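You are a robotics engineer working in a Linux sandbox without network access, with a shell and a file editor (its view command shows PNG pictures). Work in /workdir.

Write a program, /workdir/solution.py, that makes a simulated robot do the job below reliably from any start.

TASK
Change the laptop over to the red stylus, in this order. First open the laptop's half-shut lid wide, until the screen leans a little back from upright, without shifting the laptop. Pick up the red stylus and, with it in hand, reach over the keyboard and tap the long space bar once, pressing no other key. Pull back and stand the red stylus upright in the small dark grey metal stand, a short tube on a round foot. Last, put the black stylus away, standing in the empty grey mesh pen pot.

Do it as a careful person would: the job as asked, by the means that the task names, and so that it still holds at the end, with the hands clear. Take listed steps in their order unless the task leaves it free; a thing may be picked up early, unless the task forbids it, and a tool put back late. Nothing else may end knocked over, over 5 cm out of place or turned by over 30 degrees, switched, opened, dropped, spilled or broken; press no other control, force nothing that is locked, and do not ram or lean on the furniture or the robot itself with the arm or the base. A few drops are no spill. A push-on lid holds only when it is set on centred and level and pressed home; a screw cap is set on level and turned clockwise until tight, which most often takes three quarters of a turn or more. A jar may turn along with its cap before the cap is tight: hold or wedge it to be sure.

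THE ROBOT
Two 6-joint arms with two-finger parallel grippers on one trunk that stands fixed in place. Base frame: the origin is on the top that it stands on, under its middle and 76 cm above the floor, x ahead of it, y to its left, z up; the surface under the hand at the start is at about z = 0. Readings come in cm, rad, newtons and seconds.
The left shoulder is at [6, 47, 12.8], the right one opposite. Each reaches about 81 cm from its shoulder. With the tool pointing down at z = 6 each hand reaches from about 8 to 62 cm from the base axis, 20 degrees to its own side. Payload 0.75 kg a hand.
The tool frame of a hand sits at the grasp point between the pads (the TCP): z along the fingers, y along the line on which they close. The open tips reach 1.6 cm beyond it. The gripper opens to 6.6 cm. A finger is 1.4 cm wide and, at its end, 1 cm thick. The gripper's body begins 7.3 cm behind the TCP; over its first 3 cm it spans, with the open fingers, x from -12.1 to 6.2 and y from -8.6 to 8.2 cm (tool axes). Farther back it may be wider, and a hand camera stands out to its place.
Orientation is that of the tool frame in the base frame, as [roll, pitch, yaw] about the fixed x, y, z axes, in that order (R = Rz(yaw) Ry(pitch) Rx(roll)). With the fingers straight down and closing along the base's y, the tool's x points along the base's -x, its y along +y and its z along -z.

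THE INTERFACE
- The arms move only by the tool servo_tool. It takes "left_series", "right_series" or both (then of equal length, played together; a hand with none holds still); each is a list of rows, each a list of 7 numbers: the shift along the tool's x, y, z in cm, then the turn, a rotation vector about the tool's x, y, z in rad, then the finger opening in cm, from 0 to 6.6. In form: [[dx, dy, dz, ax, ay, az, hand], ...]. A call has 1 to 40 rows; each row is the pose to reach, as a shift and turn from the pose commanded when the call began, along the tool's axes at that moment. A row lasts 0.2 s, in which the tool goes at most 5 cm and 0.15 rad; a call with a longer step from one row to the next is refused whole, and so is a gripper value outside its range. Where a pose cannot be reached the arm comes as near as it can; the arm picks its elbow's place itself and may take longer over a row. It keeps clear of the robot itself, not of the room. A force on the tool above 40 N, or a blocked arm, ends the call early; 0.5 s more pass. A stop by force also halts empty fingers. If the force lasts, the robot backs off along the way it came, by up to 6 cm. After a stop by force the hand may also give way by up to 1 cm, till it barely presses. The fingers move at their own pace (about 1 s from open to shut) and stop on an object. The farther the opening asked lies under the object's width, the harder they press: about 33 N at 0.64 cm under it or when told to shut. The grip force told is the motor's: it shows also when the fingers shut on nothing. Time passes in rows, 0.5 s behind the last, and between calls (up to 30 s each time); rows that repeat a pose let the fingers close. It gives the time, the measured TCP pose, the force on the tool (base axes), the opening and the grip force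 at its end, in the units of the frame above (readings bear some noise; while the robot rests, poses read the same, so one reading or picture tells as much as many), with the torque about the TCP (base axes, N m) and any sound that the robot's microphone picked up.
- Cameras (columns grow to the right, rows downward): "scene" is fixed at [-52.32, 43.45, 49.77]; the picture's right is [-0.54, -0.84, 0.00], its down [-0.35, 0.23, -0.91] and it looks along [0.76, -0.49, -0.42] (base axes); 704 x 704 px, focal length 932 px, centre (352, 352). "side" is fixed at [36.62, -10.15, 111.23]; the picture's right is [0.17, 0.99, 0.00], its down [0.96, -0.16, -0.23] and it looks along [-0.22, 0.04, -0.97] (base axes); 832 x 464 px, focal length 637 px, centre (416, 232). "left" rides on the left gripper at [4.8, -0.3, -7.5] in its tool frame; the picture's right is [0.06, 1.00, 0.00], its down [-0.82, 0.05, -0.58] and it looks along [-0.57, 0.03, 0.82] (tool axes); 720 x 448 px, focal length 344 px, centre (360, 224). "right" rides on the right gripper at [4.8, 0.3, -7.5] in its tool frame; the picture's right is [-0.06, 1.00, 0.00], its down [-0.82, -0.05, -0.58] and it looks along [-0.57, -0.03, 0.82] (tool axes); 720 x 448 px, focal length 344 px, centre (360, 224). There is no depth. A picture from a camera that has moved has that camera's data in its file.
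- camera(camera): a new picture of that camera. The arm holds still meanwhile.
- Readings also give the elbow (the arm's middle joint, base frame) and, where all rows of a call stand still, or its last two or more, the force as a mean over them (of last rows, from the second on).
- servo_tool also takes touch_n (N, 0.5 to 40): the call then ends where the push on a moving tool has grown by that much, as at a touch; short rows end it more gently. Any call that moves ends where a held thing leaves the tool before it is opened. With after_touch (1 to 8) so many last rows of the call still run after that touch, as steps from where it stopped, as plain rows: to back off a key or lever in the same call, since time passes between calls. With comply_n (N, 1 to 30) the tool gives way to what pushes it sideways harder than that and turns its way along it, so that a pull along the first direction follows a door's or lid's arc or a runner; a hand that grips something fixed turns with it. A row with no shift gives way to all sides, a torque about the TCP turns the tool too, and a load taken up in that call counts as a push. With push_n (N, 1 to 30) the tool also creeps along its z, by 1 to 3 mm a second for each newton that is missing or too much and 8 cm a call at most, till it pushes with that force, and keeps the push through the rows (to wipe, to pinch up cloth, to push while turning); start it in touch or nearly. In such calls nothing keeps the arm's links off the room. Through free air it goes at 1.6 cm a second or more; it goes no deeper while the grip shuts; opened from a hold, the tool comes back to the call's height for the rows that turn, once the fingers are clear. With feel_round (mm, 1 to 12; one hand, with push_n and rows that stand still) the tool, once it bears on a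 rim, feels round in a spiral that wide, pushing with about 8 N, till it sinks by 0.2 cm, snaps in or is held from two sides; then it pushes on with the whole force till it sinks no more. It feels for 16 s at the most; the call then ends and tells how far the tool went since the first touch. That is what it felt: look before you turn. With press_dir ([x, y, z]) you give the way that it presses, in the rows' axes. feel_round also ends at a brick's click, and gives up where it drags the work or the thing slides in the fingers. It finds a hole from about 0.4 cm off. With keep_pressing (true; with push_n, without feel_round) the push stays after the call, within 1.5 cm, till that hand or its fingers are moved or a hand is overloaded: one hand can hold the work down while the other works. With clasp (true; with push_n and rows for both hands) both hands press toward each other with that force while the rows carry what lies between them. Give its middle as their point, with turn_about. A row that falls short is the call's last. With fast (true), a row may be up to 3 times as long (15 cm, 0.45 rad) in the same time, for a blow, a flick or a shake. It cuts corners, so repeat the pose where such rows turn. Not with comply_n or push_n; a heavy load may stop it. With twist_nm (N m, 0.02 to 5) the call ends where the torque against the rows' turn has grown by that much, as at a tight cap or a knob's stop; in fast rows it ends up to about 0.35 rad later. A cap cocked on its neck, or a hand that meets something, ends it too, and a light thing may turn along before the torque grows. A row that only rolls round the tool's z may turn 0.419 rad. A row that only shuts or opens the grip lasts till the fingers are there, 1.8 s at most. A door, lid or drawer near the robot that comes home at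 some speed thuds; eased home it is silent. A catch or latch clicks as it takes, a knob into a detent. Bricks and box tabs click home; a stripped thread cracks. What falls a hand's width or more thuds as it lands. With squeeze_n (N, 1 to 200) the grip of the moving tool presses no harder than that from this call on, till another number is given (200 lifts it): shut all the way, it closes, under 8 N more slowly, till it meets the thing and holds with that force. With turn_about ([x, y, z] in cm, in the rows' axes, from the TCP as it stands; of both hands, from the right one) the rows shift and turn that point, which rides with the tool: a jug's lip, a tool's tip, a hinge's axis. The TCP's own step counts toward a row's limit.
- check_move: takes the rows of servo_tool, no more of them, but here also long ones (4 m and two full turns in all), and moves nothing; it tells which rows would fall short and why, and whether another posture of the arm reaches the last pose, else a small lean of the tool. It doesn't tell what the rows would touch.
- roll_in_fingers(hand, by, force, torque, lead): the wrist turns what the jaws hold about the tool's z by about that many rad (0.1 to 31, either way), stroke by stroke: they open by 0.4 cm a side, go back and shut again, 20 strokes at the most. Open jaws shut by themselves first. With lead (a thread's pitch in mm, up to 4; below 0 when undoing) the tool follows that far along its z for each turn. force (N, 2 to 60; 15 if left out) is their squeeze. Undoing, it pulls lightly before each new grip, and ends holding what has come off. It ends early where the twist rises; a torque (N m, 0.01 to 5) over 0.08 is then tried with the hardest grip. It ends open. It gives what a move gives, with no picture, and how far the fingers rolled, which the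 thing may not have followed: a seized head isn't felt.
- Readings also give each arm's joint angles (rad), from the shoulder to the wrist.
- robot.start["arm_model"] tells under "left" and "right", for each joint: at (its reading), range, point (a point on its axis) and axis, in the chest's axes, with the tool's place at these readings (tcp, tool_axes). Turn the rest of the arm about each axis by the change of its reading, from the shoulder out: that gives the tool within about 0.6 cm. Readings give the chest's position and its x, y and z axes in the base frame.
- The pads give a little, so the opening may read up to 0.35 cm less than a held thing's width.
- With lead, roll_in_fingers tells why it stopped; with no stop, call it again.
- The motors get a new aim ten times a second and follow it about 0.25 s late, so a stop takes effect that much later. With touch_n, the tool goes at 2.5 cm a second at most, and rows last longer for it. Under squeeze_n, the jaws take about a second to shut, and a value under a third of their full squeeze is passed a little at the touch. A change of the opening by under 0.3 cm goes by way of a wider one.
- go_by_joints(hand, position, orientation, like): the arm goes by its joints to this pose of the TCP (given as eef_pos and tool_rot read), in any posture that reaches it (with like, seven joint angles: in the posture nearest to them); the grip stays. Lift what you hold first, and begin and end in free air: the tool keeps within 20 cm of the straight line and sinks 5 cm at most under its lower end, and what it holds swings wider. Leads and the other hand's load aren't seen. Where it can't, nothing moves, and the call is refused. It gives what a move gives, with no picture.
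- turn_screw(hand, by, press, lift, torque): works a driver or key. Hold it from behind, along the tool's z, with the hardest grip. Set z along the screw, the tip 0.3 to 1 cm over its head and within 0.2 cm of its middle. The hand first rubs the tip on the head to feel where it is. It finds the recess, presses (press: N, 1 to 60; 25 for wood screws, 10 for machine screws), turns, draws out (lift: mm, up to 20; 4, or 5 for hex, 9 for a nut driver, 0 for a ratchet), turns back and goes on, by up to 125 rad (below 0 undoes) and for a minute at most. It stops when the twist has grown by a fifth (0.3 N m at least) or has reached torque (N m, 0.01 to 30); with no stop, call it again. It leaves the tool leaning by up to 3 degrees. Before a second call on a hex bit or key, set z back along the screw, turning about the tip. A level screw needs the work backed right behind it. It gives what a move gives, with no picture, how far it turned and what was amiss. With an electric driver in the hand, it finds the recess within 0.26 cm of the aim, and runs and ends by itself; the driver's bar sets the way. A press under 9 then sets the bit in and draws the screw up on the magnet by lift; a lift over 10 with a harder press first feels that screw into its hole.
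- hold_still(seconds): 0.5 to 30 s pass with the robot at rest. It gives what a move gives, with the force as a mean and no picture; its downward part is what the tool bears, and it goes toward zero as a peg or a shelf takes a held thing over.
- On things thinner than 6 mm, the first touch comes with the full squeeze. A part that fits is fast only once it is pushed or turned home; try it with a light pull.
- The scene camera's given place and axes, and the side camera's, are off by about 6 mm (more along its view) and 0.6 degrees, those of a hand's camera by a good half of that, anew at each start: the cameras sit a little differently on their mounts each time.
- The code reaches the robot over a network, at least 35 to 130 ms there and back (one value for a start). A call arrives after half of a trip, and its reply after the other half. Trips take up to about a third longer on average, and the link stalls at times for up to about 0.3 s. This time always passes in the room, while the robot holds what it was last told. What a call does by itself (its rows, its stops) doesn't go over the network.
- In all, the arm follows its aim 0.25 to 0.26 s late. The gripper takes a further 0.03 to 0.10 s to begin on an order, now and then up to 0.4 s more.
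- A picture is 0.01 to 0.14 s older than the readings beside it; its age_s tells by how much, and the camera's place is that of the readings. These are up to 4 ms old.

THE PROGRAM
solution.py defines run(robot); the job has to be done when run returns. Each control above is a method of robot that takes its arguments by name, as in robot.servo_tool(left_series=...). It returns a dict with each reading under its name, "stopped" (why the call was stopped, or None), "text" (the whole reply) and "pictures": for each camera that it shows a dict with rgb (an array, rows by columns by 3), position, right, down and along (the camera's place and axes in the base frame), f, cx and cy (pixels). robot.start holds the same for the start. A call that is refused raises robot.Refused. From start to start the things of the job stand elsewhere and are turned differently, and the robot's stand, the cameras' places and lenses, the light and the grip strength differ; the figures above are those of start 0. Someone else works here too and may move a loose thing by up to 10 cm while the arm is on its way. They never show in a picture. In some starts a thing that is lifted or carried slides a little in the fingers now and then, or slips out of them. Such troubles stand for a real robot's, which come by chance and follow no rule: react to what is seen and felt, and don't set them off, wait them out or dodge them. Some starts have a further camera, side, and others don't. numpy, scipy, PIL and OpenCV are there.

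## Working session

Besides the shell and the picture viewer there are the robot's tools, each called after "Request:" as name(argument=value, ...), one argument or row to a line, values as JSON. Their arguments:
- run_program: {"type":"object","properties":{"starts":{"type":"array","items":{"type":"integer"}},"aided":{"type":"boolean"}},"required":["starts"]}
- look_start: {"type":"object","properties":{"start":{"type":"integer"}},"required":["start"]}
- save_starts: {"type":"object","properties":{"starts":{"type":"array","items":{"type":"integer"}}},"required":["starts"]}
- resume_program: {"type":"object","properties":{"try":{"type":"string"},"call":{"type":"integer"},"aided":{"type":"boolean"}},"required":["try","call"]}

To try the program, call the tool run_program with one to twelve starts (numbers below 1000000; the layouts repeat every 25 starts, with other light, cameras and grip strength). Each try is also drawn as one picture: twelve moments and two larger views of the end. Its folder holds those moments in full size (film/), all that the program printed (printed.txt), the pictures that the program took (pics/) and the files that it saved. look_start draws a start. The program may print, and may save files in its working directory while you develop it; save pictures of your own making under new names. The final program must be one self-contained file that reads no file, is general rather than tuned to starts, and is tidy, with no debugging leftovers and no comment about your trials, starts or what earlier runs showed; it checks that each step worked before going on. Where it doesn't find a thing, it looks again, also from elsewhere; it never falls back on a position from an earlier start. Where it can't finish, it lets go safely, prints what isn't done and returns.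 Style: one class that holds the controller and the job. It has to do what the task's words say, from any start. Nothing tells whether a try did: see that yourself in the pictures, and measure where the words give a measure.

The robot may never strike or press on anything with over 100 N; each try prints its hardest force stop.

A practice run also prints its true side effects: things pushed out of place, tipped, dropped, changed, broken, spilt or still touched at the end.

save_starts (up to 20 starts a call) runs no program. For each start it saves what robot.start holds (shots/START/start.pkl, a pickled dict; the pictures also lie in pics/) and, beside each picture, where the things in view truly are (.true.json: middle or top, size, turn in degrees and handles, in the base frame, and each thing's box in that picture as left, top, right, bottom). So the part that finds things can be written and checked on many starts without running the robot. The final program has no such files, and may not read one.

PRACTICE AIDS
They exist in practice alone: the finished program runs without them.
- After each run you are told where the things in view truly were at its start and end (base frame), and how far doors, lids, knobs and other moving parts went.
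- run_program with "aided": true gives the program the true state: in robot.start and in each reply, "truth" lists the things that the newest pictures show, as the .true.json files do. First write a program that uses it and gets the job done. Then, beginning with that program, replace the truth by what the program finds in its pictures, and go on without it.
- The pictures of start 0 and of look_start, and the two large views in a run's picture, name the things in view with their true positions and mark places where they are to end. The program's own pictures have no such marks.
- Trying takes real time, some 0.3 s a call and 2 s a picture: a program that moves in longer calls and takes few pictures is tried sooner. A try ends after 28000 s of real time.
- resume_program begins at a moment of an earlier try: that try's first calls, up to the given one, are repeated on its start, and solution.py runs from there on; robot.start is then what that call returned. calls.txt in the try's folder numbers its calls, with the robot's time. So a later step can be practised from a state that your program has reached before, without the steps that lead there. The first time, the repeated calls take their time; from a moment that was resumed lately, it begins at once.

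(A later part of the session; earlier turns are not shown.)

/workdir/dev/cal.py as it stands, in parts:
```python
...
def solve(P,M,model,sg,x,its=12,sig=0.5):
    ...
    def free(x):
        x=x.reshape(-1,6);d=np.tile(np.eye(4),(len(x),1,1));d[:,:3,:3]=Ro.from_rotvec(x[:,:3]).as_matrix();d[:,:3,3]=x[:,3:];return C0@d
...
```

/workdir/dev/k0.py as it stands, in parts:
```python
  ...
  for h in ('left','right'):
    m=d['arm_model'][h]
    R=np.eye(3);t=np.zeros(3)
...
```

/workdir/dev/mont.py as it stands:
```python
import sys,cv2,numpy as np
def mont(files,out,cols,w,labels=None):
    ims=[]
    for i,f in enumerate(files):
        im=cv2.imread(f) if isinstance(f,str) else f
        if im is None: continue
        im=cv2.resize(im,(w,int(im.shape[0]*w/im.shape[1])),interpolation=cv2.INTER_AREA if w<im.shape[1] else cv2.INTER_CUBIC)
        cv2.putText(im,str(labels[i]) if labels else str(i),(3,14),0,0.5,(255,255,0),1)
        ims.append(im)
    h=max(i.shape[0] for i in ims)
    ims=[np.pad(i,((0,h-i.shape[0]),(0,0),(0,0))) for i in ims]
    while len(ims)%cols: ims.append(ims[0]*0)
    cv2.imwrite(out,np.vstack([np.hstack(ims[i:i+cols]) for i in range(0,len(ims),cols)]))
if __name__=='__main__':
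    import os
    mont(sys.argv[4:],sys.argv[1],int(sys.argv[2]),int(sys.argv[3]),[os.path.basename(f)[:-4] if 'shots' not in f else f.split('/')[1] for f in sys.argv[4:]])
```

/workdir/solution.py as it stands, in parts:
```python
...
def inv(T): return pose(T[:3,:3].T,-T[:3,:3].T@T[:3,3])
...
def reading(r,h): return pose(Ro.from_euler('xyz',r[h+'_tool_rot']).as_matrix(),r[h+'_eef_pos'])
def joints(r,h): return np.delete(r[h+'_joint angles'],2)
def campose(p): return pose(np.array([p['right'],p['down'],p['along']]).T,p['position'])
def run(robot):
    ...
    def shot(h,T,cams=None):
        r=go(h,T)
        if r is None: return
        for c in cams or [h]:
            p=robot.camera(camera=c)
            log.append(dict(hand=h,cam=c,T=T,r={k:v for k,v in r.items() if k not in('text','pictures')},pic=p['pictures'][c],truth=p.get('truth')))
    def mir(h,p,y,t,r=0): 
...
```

```bash
cd /workdir
mkdir -p src; cat > src/00_head.py <<'E'
"""Change the laptop over to the red stylus.

The arms' readings are off by some degrees, so the program first calibrates both arms and their
hand cameras on the grain of the table. All things are then found in hand pictures by fitting
their shapes, and looked at again just before they are touched. Lengths are in cm, angles in rad.
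"""
import itertools

import cv2
import numpy as np
from scipy import ndimage
from scipy.spatial.transform import Rotation

HANDS = ("left", "right")
X, Y, Z = np.eye(3)

# The arm: upper arm (with its offset), forearm, wrist to TCP, and the posture to wait in.
ELBOW = np.array([5.955, 0.0, 30.0])
FOREARM, HAND = 30.0, 20.0
PARKED = np.array([0.0, -0.335, 1.585, 0.0, 1.9, 0.0])
WIDE = 6.6

# The gripper in its tool frame. Balls are (x, y, z, radius); a finger's y counts from its pad.
FINGER_END = np.array([[0.82, 0.0, 1.6], [-0.19, 0.0, 1.6]])
FINGER_HULL = np.array([[0.82, 0, 1.6], [-0.19, 0, 1.6], [0.82, 0.2, 1.6], [-0.19, 0.2, 1.6], [3.0, 0, -5],
                        [-2.9, 0, -5.5], [3.0, 2.3, -5], [-2.9, 2.3, -5.5], [2.2, 1.7, -2.5]])
FINGER_BALLS = np.array([[0.3, 0.2, 1.1, 0.55], [0.25, 0.3, 0.2, 0.85], [0.6, 0.5, -1.2, 0.9], [-0.4, 0.5, -1.2, 0.9],
                         [1.0, 0.8, -3.0, 1.1], [-0.9, 0.8, -3.0, 1.1], [1.8, 1.2, -5.2, 1.4], [-1.7, 1.2, -5.2, 1.4]])
BODY_BALLS = np.array([[x, y, -9.0, 2.1] for x in (-1.5, 1.3) for y in np.linspace(-6.8, 6.8, 7)]
                      + [[x, y, z, 2.2] for x, z in ((-9.9, -10.6), (-10.3, -12.0), (-7.6, -11.8)) for y in (-1.2, 1.2)]
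                      + [[-4.5, 0, -12.0, 2.0], [3.5, 0, -8.4, 0.9], [5.1, 0, -8.3, 1.3],
                         [-0.5, 0, -13.0, 3.6], [0, 0, -16.5, 4.0], [0, 0, -20.0, 4.0]])

# The robot's fixed parts as upright or leaning rods: (one end, other end, radius).
POLE = [((0, 0, 0), (0, 0, 3.0), 5.8), ((0, 0, 3.0), (-1.0, 0, 8.0), 4.5), ((-1.0, 0, 8.0), (-22.0, 0, 55.0), 2.4)]

# The part of the table that is searched: x and y ranges.
AREA = np.array([[-8.0, 72.0], [-50.0, 52.0]])

# Survey poses of the left hand, mirrored for the right: TCP, heading and tilt (degrees).
SURVEY = [((28, 28, 34), 0, -20), ((18, 28, 24), 40, -15), ((30, 20, 28), -40, 20), ((24, 8, 26), -70, 5),
          ((24, 24, 33), -90, -15), ((38, 24, 28), -130, -15), ((24, 20, 30), -165, -10),
          ((22, 15, 23), -165, -55), ((27, 2, 23), 100, -55)]


def turn(axis, angle):
    """Rotation matrices about a unit axis; the angle may be an array."""
    k = np.cross(np.eye(3), axis)
    angle = np.asarray(angle, float)[..., None, None]
    return np.eye(3) + np.sin(angle) * k + (1 - np.cos(angle)) * (k @ k)


def frame(rot=np.eye(3), pos=(0, 0, 0)):
    """4 x 4 poses from rotations and positions."""
    rot, pos = np.asarray(rot, float), np.asarray(pos, float)
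    pose = np.zeros(np.broadcast_shapes(rot.shape[:-2], pos.shape[:-1]) + (4, 4))
    pose[..., :3, :3], pose[..., :3, 3], pose[..., 3, 3] = rot, pos, 1
    return pose


def carry(pose, points):
    """Points (n, 3) taken out of the frame of each pose."""
    return points @ np.swapaxes(pose[..., :3, :3], -1, -2) + pose[..., None, :3, 3]


def shifted(pose, shift):
    return frame(pose[..., :3, :3], pose[..., :3, 3] + shift)


def tool_pose(pos, heading, tilt):
    """Fingers down, then swung by tilt toward the heading, to which the tool's -x side points."""
    return frame(turn(Z, heading) @ turn(Y, np.pi - tilt), pos)


def unit(v):
    return v / np.maximum(np.linalg.norm(v, axis=-1, keepdims=True), 1e-9)


def rod_distance(points, a, b):
    a, b = np.asarray(a, float), np.asarray(b, float)
    along = np.clip((points - a) @ (b - a) / ((b - a) @ (b - a)), 0, 1)
    return np.linalg.norm(points - a - along[..., None] * (b - a), axis=-1)


def box_distance(points, pose, low, high):
    local = (points - pose[:3, 3]) @ pose[:3, :3]
    out = np.maximum(low - local, local - high)
    return np.linalg.norm(np.maximum(out, 0), axis=-1) + np.minimum(out.max(-1), 0)


def can_distance(points, middle, radius, height):
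    out = np.stack([np.linalg.norm(points[..., :2] - middle[:2], axis=-1) - radius, points[..., 2] - height], -1)
    return np.linalg.norm(np.maximum(out, 0), axis=-1) + np.minimum(out.max(-1), 0)


class StylusJob:
    """The controller of both arms and the job. A step that can't be done raises RuntimeError."""

    def __init__(self, robot):
        self.robot = robot
        self.state = dict(robot.start)
        self.random = np.random.default_rng(0)
        model = robot.start["arm_model"]
        chest = np.array(robot.start["chest position"])
        self.shoulder = {h: chest + model[h]["point"][1] for h in HANDS}
        self.sense = {h: np.sign(model[h]["axis"][0][2]) for h in HANDS}
        self.limits = {h: np.delete(model[h]["range"], 2, 0).T for h in HANDS}
        # Per arm: 6 joint offsets, tilt (2) and shift (3) of its foot, turn (3) and shift (3) of its camera.
        self.errors = {h: np.zeros(17) for h in HANDS}
        self.mount = {}
        # Where each joint comes to rest against its aim, after it has moved up and after it has moved down.
        self.slack = {h: np.array([[-2, 0, -2, -3, -2, -3], [2, 24, 13, 3, 6, 3]]) / 1000 for h in HANDS}
        self.aim = {h: self.joints(h) for h in HANDS}
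        self.opening = {h: WIDE for h in HANDS}
        self.held = {h: None for h in HANDS}
        self.views, self.matches = [], []
        self.place, self.clutter = {}, None
E
cat > src/10_kin.py <<'E'

    # ------------------------------------------------------------------ kinematics

    def joints(self, hand):
        return np.delete(self.state[hand + "_joint angles"], 2)

    def foot(self, hand, errors):
        return frame(turn(X, errors[6]) @ turn(Y, errors[7]), self.shoulder[hand] + errors[8:11])

    def chain(self, hand, q, errors=None):
        """Elbow, wrist and tool pose at joint readings q: truly, or as read if errors are zero."""
        errors = self.errors[hand] if errors is None else errors
        q, sense, foot = np.moveaxis(q + errors[:6], -1, 0), self.sense[hand], self.foot(hand, errors)
        rot = foot[:3, :3] @ turn(Z, sense * q[0]) @ turn(Y, q[1])
        elbow = foot[:3, 3] + rot @ ELBOW
        rot = rot @ turn(Y, q[2]) @ turn(Z, sense * q[3])
        wrist = elbow + FOREARM * rot[..., 2]
        rot = rot @ turn(Y, q[4]) @ turn(Z, sense * q[5])
        return elbow, wrist, frame(rot, wrist + HAND * rot[..., 2])

    def tool(self, hand):
        return self.chain(hand, self.joints(hand))[2]

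    def read_pose(self, hand, q):
        return self.chain(hand, q, np.zeros(17))[2]

    def solve_arm(self, hand, poses, errors=None):
        """Joint readings for tool poses, for both ways to bend the wrist; NaN where out of reach."""
        errors = self.errors[hand] if errors is None else errors
        local = np.linalg.inv(self.foot(hand, errors)) @ poses
        wrist = local[..., :3, 3] - HAND * local[..., :3, 2]
        upper, lean = np.linalg.norm(ELBOW), np.arctan2(ELBOW[0], ELBOW[2])
        cosine = ((wrist ** 2).sum(-1) - upper ** 2 - FOREARM ** 2) / (2 * upper * FOREARM)
        bend = np.arccos(np.where(abs(cosine) < 1, cosine, np.nan))
        waist = np.arctan2(wrist[..., 1], wrist[..., 0])
        lift = (np.arctan2(np.hypot(wrist[..., 0], wrist[..., 1]), wrist[..., 2])
                - np.arctan2(FOREARM * np.sin(bend), upper + FOREARM * np.cos(bend)))
        rest = turn(Y, -lift - bend) @ turn(Z, -waist) @ local[..., :3, :3]
        sense = self.sense[hand]
        return np.array([np.stack([sense * waist, lift - lean, bend + lean,
                                   sense * np.arctan2(way * rest[..., 1, 2], way * rest[..., 0, 2]),
                                   way * np.arccos(np.clip(rest[..., 2, 2], -1, 1)),
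                                   sense * np.arctan2(way * rest[..., 2, 1], -way * rest[..., 2, 0])], -1)
                         for way in (1, -1)]) - errors[:6]

    def nearest_posture(self, hand, pose, q, errors=None):
        options = self.solve_arm(hand, pose, errors)
        options = q + (options - q + np.pi) % (2 * np.pi) - np.pi
        return options[np.argmin(abs(options - q).sum(-1))]

    def joint_room(self, hand, q):
        """How far the joints stay from their ends, and the elbow from being stretched out."""
        low, high = self.limits[hand]
        room = np.minimum(np.minimum(q - low, high - q).min(-1), (q[..., 2] - 0.45) / 2)
        return np.nan_to_num(room, nan=-1.0)

    # ------------------------------------------------------------------ clearance

    def balls(self, hand, q, opening, held):
        """Balls that cover the arm at postures q: centres (..., n, 3), radii and the name of each one's part."""
        elbow, wrist, tool = self.chain(hand, q)
        fingers = np.vstack([(FINGER_BALLS + [0, opening / 2, 0, 0]) * [1, side, 1, 1] for side in (1, -1)])
        parts = {"body": BODY_BALLS, "finger": fingers}
        if held is not None:
            parts["load"] = np.c_[carry(held, np.outer(np.linspace(0.4, STYLUS - 0.4, 12), -X)), np.full(12, 0.5)]
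        local = np.vstack(list(parts.values()))
        steps = np.linspace(0, 1, 7)[:, None]
        fore = elbow[..., None, :] + steps[:-1] * (wrist - elbow)[..., None, :]
        upper = self.shoulder[hand] + steps[2:-1] * (elbow - self.shoulder[hand])[..., None, :]
        names = [name for name, part in parts.items() for _ in part] + ["fore"] * 6 + ["upper"] * 4
        radii = np.r_[local[:, 3], 5.5, 4.0, 3.2, 3.2, 4.0, 4.0, 3.5, 3.5, 3.5, 4.5]
        return np.concatenate([carry(tool, local[:, :3]), fore, upper], -2), radii, np.array(names)

    def clearance(self, hand, q, opening=None, held=None, touching=(), alone=False):
        """Least gap between the arm and all else at postures q. Fingers and load may meet what is in touching."""
        centres, radii, part = self.balls(hand, q, self.opening[hand] if opening is None else opening, held)
        gaps = {"table": centres[..., 2], **self.thing_distances(centres)}
        working = np.isin(part, ("finger", "load"))
        gap = np.min([np.where(working & (name in touching), np.inf, g) for name, g in gaps.items()], 0)
        for a, b, radius in POLE:
            gap = np.minimum(gap, rod_distance(centres, a, b) - radius)
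        for side in HANDS:
            foot = np.minimum(can_distance(centres, self.shoulder[side], 11.0, 1.5),
                              np.minimum(can_distance(centres, self.shoulder[side], 7.0, 8.5),
                                         can_distance(centres, self.shoulder[side], 5.0, 17.0)))
            gap = np.where((part == "upper") & (side == hand), gap, np.minimum(gap, foot))
        gap = (gap - radii).min(-1)
        head = (part == "body") & (np.arange(len(part)) < len(BODY_BALLS) - 3) | working
        pairs = [(head, centres[..., -10:, :], radii[-10:] - 0.5)]
        if not alone:
            other = HANDS[1 - HANDS.index(hand)]
            others, sizes, _ = self.balls(other, self.joints(other), WIDE, None)
            pairs.append((np.ones(len(part), bool), others, sizes + 1.0))
        for mine, others, sizes in pairs:
            apart = np.linalg.norm(centres[..., mine, None, :] - others[..., None, :, :], axis=-1)
            gap = np.minimum(gap, (apart - radii[mine, None] - sizes).min((-1, -2)))
        return gap

    # ------------------------------------------------------------------ motion

    def note(self, reply):
        self.state.update(reply)
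        return reply

    def route(self, hand, goal):
        """Postures between which the arm can go by its joints, clear of everything."""
        start, held = self.joints(hand), self.held[hand]
        ends = self.clearance(hand, np.array([start, goal]), held=held)

        def clear(a, b):
            q = np.linspace(a, b, int(abs(b - a)[:3].max() / 0.03 + abs(b - a)[3:].max() / 0.1) + 2)
            needed = np.full(len(q), 2.5)
            for end, gap in zip((start, goal), ends):
                needed = np.minimum(needed, gap - 0.3 + 3 * np.maximum(abs(q - end).max(-1) - 0.1, 0))
            return (self.clearance(hand, q, held=held) > needed).all()

        def raised(q):
            lifted = [self.nearest_posture(hand, shifted(self.chain(hand, q)[2], up * Z), q) for up in (7, 14)]
            return [q] + [p for p in lifted if self.joint_room(hand, p) > 0.03]

        ways = [[start, a, b, goal] for a in raised(start) for b in raised(goal)]
        for spread in np.linspace(0.15, 0.7, 60):
            _, a, b, _ = ways[self.random.integers(len(raised(start)) * len(raised(goal)))]
            via = a + self.random.uniform(0.2, 0.8) * (b - a) + self.random.normal(0, spread, 6) * [0.7, 0.7, 0.7, 1, 1, 1]
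            via[1] -= spread / 2
            if self.joint_room(hand, via) > 0.05:
                ways.append([start, a, via, b, goal])
        for way in ways:
            legs = [(a, b) for a, b in zip(way, way[1:]) if a is not b]
            if all(clear(a, b) for a, b in legs):
                yield [q for a, b in legs for q in np.linspace(a, b, int(abs(b - a).max() / 1.3) + 2)[1:]]

    def travel(self, hand, goal):
        """Goes through free air to a posture; the other arm makes room first."""
        other = HANDS[1 - HANDS.index(hand)]
        if abs(goal - PARKED).max() > 0.01:
            self.park(other)
        for _ in range(5):
            way = next(self.route(hand, goal), None)
            if way is None:
                continue
            try:
                for q in way:
                    aim = q - np.where(q > self.joints(hand), *self.slack[hand])
                    pose = self.read_pose(hand, aim)
                    reply = self.note(self.robot.go_by_joints(
                        hand=hand, position=pose[:3, 3].tolist(), like=np.insert(aim, 2, 0).tolist(),
                        orientation=Rotation.from_matrix(pose[:3, :3]).as_euler("xyz").tolist()))
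                    self.aim[hand] = self.joints(hand) if reply["stopped"] else aim
                    if reply["stopped"]:
                        break
                else:
                    return
            except self.robot.Refused:
                self.travel_aside(hand)
        raise RuntimeError(f"the {hand} arm found no clear way")

    def travel_aside(self, hand):
        """Lifts the hand a little, so that the next way begins elsewhere."""
        pose = shifted(self.tool(hand), 3 * Z)
        if self.joint_room(hand, self.nearest_posture(hand, pose, self.joints(hand))) > 0.02:
            self.glide(hand, pose)

    def park(self, hand):
        if abs(self.joints(hand) - PARKED).max() > 0.1:
            self.travel(hand, PARKED)

    def play(self, hand, aims, **options):
        """Sends joint aims as rows of servo_tool."""
        for first in range(0, len(aims), 40):
            block = aims[first:first + 40]
            steps = np.linalg.inv(self.read_pose(hand, self.aim[hand])) @ self.read_pose(hand, block)
            rows = np.c_[steps[:, :3, 3], Rotation.from_matrix(steps[:, :3, :3]).as_rotvec(),
                         np.full(len(block), self.opening[hand])]
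            reply = self.note(self.robot.servo_tool(**{hand + "_series": rows.tolist()}, **options))
            self.aim[hand] = self.joints(hand) if reply["stopped"] else block[-1]
            if reply["stopped"]:
                break
        return reply

    def glide(self, hand, *poses, step=1.0, free=True):
        """Moves the tool along straight lines through poses, leading each joint by its slack."""
        before, last = self.joints(hand), self.tool(hand)
        path = [before]
        for pose in poses:
            swing = Rotation.from_matrix(pose[:3, :3] @ last[:3, :3].T).as_rotvec()
            shift = pose[:3, 3] - last[:3, 3]
            count = int(max(np.linalg.norm(shift) / step, np.linalg.norm(swing) / 0.06)) + 1
            for share in np.arange(1, count + 1) / count:
                between = frame(Rotation.from_rotvec(share * swing).as_matrix() @ last[:3, :3], last[:3, 3] + share * shift)
                path.append(self.nearest_posture(hand, between, path[-1]))
            last = pose
        path = np.array(path)
        if np.isnan(path).any():
            raise RuntimeError(f"the {hand} arm can't reach there")
        slack, lag, way, mark, aims = self.slack[hand], before - self.aim[hand], np.zeros(6), before, []
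        for q in path[1:]:
            moving = abs(q - mark) > 0.0008
            way, mark = np.where(moving, np.sign(q - mark), way), np.where(moving, q, mark)
            new = np.where(way > 0, np.minimum(slack[0], lag), np.where(way < 0, np.maximum(slack[1], lag), lag))
            if abs(new - lag).max() > 0.01:
                aims.append(path[len(aims) and np.argmin(abs(path - q).sum(1)) - 1] - new)
            lag = new
            aims.append(q - lag)
        reply = self.play(hand, np.array(aims))
        if free and not reply["stopped"]:
            now = self.joints(hand)
            stuck = (abs(now - before) < 0.0008) & (abs(path - before).max(0) < 0.01)
            seen = now - self.aim[hand] - 0.002 * way * stuck
            slack[0], slack[1] = np.where(way > 0, seen, slack[0]), np.where(way < 0, seen, slack[1])
            slack[:] = np.clip(np.sort(slack, 0), -0.03, 0.06)
        return reply

    def miss(self, hand, pose, point):
        """From where a point of the tool is to where it would be with the tool at pose."""
        return (pose - self.tool(hand))[:3] @ np.r_[point, 1]

    def settle(self, hand, pose, point=(0, 0, 0), within=0.08, step=1.0):
        """Brings the tool to a pose until the given point of it is that near to its place."""
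        for _ in range(6):
            if self.glide(hand, pose, step=step)["stopped"]:
                return False
            if np.linalg.norm(self.miss(hand, pose, point)) < within:
                break
        return np.linalg.norm(self.miss(hand, pose, point)) < 3 * within

    def grip(self, hand, opening, **options):
        self.opening[hand] = opening
        return self.play(hand, np.tile(self.aim[hand], (3, 1)), **options)
E
cat > src/20_cal.py <<'E'

    # ------------------------------------------------------------------ pictures and calibration

    def look(self, hand):
        """A new picture of a hand's camera, with the posture in which it was taken."""
        self.note(self.robot.hold_still(seconds=0.5))
        picture = self.robot.camera(camera=hand)["pictures"][hand]
        smooth = cv2.GaussianBlur(np.asarray(picture["rgb"], np.float32), (0, 0), 0.8)
        view = {"hand": hand, "q": self.joints(hand), "width": self.state[hand + "_width"], "held": self.held[hand],
                "log": np.log(smooth + 4), "sharp": np.asarray(picture["rgb"]),
                "lens": np.array([[picture["f"], 0, picture["cx"] - 0.5], [0, picture["f"], picture["cy"] - 0.5], [0, 0, 1]]),
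                "read": frame(np.array([picture["right"], picture["down"], picture["along"]]).T, picture["position"])}
        if hand in self.mount:
            self.prepare(view)
        return view

    def true_mount(self, hand, errors=None):
        errors = self.errors[hand] if errors is None else errors
        mount = self.mount[hand]
        return frame(Rotation.from_rotvec(errors[11:14]).as_matrix() @ mount[:3, :3], mount[:3, 3] + errors[14:])

    def prepare(self, view, margin=5):
        """Gives a view its true camera pose and the mask of what the fingers leave free."""
        hand = view["hand"]
        q = self.nearest_posture(hand, view["read"] @ np.linalg.inv(self.mount[hand]), view["q"], np.zeros(17))
        if abs(q - view["q"]).max() < 0.05:
            view["q"] = q
        view["tool"] = self.chain(hand, view["q"])[2]
        view["pose"] = view["tool"] @ self.true_mount(hand)
        covered = np.zeros(view["log"].shape[:2], np.uint8)
        for side in (1, -1):
            corners = carry(view["tool"], (FINGER_HULL + [0, view["width"] / 2, 0]) * [1, side, 1])
            cv2.fillConvexPoly(covered, cv2.convexHull(self.project(view, corners).round().astype(np.int32)), 1)
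        view["past fingers"] = 1.0 - cv2.dilate(covered, np.ones((2 * margin + 1,) * 2, np.uint8)).astype(np.float32)
        if view["held"] is not None:
            corners = np.array(list(itertools.product((0, -STYLUS), (-0.6, 0.6), (-0.5, 0.5))))
            corners = carry(view["tool"] @ view["held"], corners)
            cv2.fillConvexPoly(covered, cv2.convexHull(self.project(view, corners).round().astype(np.int32)), 1)
        view["free"] = 1.0 - cv2.dilate(covered, np.ones((2 * margin + 1,) * 2, np.uint8)).astype(np.float32)

    @staticmethod
    def project(view, points):
        """Pixels of points; those behind the camera land far outside the picture."""
        local = (points - view["pose"][:3, 3]) @ view["pose"][:3, :3] @ view["lens"].T
        return np.where(local[..., 2:] > 0.5, local[..., :2] / np.maximum(local[..., 2:], 0.5), -1e4)

    @staticmethod
    def sample(image, pixels):
        flat = pixels.reshape(-1, 2).astype(np.float32)
        rows = np.pad(flat, ((0, -len(flat) % 1024), (0, 0))).reshape(-1, 1024, 2)
        values = cv2.remap(image, rows, None, cv2.INTER_LINEAR)
        return values.reshape((-1,) + image.shape[2:])[:len(flat)].reshape(pixels.shape[:-1] + image.shape[2:])

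    @staticmethod
    def table_grid(cell, height=0.0, area=AREA):
        x, y = np.meshgrid(*(np.arange(low, high, cell) for low, high in area), indexing="ij")
        return np.stack([x, y, np.full_like(x, height)], -1)

    def wood(self, view):
        """Mask of the pixels that show the bare table top: far less blue than anything grey, black or red."""
        red, green, blue = np.moveaxis(view["log"], -1, 0)
        mask = (blue - red < -0.85) & (blue - green < -0.45) & (green - red < -0.25) & (red > 3.8)
        return mask * view["free"]

    def grain(self, view, cell=0.1):
        """Features of the table's grain, found in the picture as it would be from straight above."""
        grid, camera = self.table_grid(cell), view["pose"][:3, 3]
        pixels = self.project(view, grid)
        usable = self.sample(cv2.morphologyEx(self.wood(view), cv2.MORPH_CLOSE, np.ones((3, 3))), pixels) > 0.99
        usable &= np.linalg.norm(grid - camera, axis=-1) < 2.1 * camera[2]
        weight = cv2.erode(usable.astype(np.float32), np.ones((5, 5)))
        grey = self.sample(np.log(view["sharp"][..., :2].sum(-1, dtype=np.float32) + 10), pixels)
        detail = (grey - cv2.blur(grey * weight, (41, 41)) / (cv2.blur(weight, (41, 41)) + 1e-3)) * weight
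        image = np.clip(128 + 500 * detail, 0, 255).astype(np.uint8)
        sift = cv2.SIFT_create(2500, contrastThreshold=0.015, edgeThreshold=20)
        points = {p.pt: p for p in sift.detect(image, cv2.erode(weight, np.ones((9, 9))).astype(np.uint8))}
        if len(points) < 30:
            return None
        for point in points.values():
            point.angle = 0
        points, marks = sift.compute(image, list(points.values()))
        spots = np.array([p.pt[::-1] for p in points]) * cell + AREA[:, 0]
        rays = unit((np.c_[spots, np.zeros(len(spots))] - camera) @ view["pose"][:3, :3])
        return spots.astype(np.float32), rays, unit(marks)

    def add_grain(self, view):
        """Matches the grain in a view with that in the views before it."""
        view["grain"] = self.grain(view)
        if view["grain"] is None:
            return
        spots, rays, marks = view["grain"]
        for index, other in enumerate(self.views):
            spots2, rays2, marks2 = other["grain"]
            alike = (marks @ marks2.T) * (abs(spots[:, None] - spots2) < 9).all(-1)
            rows, best = np.arange(len(spots)), alike.argmax(1)
            first = alike[rows, best]
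            alike[rows, best] = 0
            rows = rows[(first > 0.8) & (1 - first < 0.6 * (1 - alike.max(1)))]
            if len(rows) < 20:
                continue
            _, fitting = cv2.findHomography(spots[rows], spots2[best[rows]], cv2.RANSAC, 0.2)
            if fitting is not None and fitting.sum() >= 20:
                rows = self.random.permutation(rows[fitting.ravel() > 0])[:60]
                self.matches.append((np.full(len(rows), len(self.views)), rays[rows],
                                     np.full(len(rows), index), rays2[best[rows]]))
        self.views.append(view)

    def calibrate(self):
        """Finds the errors of both arms with which all matched grain meets on the table; tells what is left, in rad."""
        first, rays1, second, rays2 = (np.concatenate(column) for column in zip(*self.matches))
        q = np.array([view["q"] for view in self.views])
        owner = np.array([view["hand"] for view in self.views])

        def gaps(values):
            poses = np.zeros((len(q), 4, 4))
            for hand, errors in zip(HANDS, values.reshape(2, -1)):
                poses[owner == hand] = self.chain(hand, q[owner == hand], errors)[2] @ self.true_mount(hand, errors)
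            spots, blur = [], 0
            for index, rays in ((first, rays1), (second, rays2)):
                rays = np.einsum("nij,nj->ni", poses[index, :3, :3], rays)
                reach = -poses[index, 2, 3] / rays[:, 2]
                spots.append(poses[index, :2, 3] + reach[:, None] * rays[:, :2])
                blur = blur + (reach / rays[:, 2]) ** 2
            return ((spots[0] - spots[1]) / np.sqrt(blur)[:, None]).ravel()

        prior = np.tile(np.repeat([0.05, 0.004, 0.1, 0.004, 0.4], [6, 2, 3, 3, 3]), 2) ** -2.0
        values = np.concatenate([self.errors[h] for h in HANDS])
        for scale in np.maximum(0.1 * 0.5 ** np.arange(12), 0.002):
            left = gaps(values)
            slope = np.array([gaps(values + 1e-5 * e) - left for e in np.eye(len(values))]) / 1e-5
            size = np.linalg.norm(left.reshape(-1, 2), axis=1)
            weighted = slope * np.repeat(1 / (1 + (size / scale) ** 2), 2) / 0.004 ** 2
            values = values - np.linalg.solve(weighted @ slope.T + np.diag(prior), weighted @ left + prior * values)
        self.errors = dict(zip(HANDS, values.reshape(2, -1)))
        for view in self.views:
            self.prepare(view)
        return np.median(size)

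    def sweep(self, hand, offset=(0, 0, 0)):
        """Pictures of the table from the survey poses of one hand."""
        views, mirror = [], np.sign(self.shoulder[hand][1])
        for pos, heading, tilt in SURVEY:
            pose = tool_pose((np.array(pos) + offset) * [1, mirror, 1], np.radians(heading) * mirror, np.radians(tilt))
            q = self.solve_arm(hand, pose)[0]
            if self.joint_room(hand, q) > 0.02 and self.clearance(hand, q, held=self.held[hand], alone=True) > 2:
                self.travel(hand, q)
                views.append(self.look(hand))
        return views

    def survey(self):
        """Looks over the table with both hands and calibrates them."""
        for offset in ((0, 0, 0), (-3, 3, 0)):
            for hand in HANDS:
                views = self.sweep(hand, offset)
                if hand not in self.mount:
                    mounts = np.array([np.linalg.inv(self.read_pose(hand, v["q"])) @ v["read"] for v in views])
                    self.mount[hand] = frame(Rotation.from_matrix(mounts[:, :3, :3]).mean().as_matrix(),
                                             mounts[:, :3, 3].mean(0))
                for view in views:
                    self.prepare(view, margin=25)
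                    self.add_grain(view)
            if len(self.matches) > 25 and self.calibrate() < 0.003:
                return
        raise RuntimeError("the arms could not be calibrated on the table")
E
cat > src/30_things.py <<'E'

    def thing_distances(self, points):
        return {"unknown": points[..., 2] - np.where(points[..., 0] > 22, 15, 10)}
E
cat > src/01_const.py <<'E'
E
sed -i 's/^WIDE = 6.6/WIDE = 6.6\nSTYLUS = 12.2/' src/00_head.py
cat > build.sh <<'E'
#!/bin/bash
cd /workdir; cat src/*.py > dev/main.py; cat dev/main.py $@ > solution.py; python3 -c "import ast;ast.parse(open('solution.py').read())"
E
chmod +x build.sh
cat > dev/tail_survey.py <<'E'


def dump(job, name='views.pkl'):
    import pickle
    pickle.dump(dict(start={k:v for k,v in job.robot.start.items() if k!='pictures'},errors=job.errors,mount=job.mount,
        views=[{k:v[k] for k in ('hand','q','width','held','sharp','lens','read')} for v in job.views]),open(name,'wb'))

def run(robot):
    import time
    t=time.time()
    job=StylusJob(robot)
    job.survey()
    print(len(job.views),len(job.matches),'%.4f'%job.calibrate(),round(time.time()-t))
    dump(job)
E
./build.sh dev/tail_survey.py
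cat > dev/fake.py <<'E'
import sys;sys.path.insert(0,'/workdir/dev')
from main import *
import pickle,time
np.set_printoptions(precision=2,suppress=True,linewidth=170)
class Fake:
    class Refused(Exception): pass
    def __init__(s,start): s.start=start;s.st=dict(start);s.n=0
    def go_by_joints(s,hand,position,orientation,like):
        s.st[hand+'_joint angles']=like;s.n+=1;return dict(s.st,stopped=None)
def load(path):
    d=pickle.load(open(path,'rb'));job=StylusJob(Fake(d['start']));job.errors=d['errors'];job.mount=d['mount']
    for v in d['views']:
        v['log']=np.log(cv2.GaussianBlur(v['sharp'].astype(np.float32),(0,0),0.8)+4);job.prepare(v)
    job.views=d['views'];job.extra=d
    return job
E
cd dev; python3 - <<'E'
from fake import *
for s in (1,32):
    r=Fake(pickle.load(open(f'../shots/{s}/start.pkl','rb')));job=StylusJob(r);job.look=lambda h:(print(h,r.n,job.joints(h),job.clearance(h,job.joints(h)).round(1)) if s==1 else 0)
    t=time.time()
    print([len(job.sweep(h)) for h in HANDS],time.time()-t)
E
```

```text
left 2 [ 0.77 -0.47  1.99  0.26  1.62  1.49] 4.9
left 4 [ 0.88 -0.21  1.65 -0.07  1.34  0.18] 7.1
left 5 [ 1.14  0.19  1.2   0.01  1.65 -0.09] 5.6
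left 6 [ 1.   -0.06  1.29 -0.17  2.11 -0.64] 2.6
left 8 [ 0.75  0.13  1.24 -0.26  1.76 -1.57] 4.1
left 9 [ 1.09 -0.15  1.48 -0.17  1.74 -1.83] 3.7
left 10 [ 1.57  0.05  1.8  -0.92  1.61 -1.2 ] 5.2
left 14 [ 1.01 -0.02  1.88  0.75  0.47  2.22] 3.7
right 18 [ 0.78 -0.47  1.99  0.26  1.62  1.49] 4.9
right 20 [ 0.88 -0.21  1.65 -0.07  1.34  0.18] 7.1
right 21 [ 1.14  0.19  1.2   0.01  1.65 -0.09] 5.6
right 22 [ 1.   -0.06  1.29 -0.17  2.11 -0.64] 2.6
right 24 [ 0.75  0.13  1.25 -0.27  1.77 -1.57] 4.0
right 25 [ 1.09 -0.15  1.48 -0.17  1.74 -1.83] 3.7
right 26 [ 1.57  0.05  1.8  -0.92  1.61 -1.2 ] 5.2
right 30 [ 1.01 -0.02  1.88  0.75  0.47  2.22] 3.7
[8, 8] 5.851879119873047
[8, 8] 6.364488124847412
```

```bash
cd /workdir; sed -i 's/SURVEY = \[((28, 28, 34), 0, -20)/SURVEY = [((24, 27, 31), 0, -14)/' src/00_head.py; ./build.sh dev/tail_survey.py
```

```text
(no output)
```

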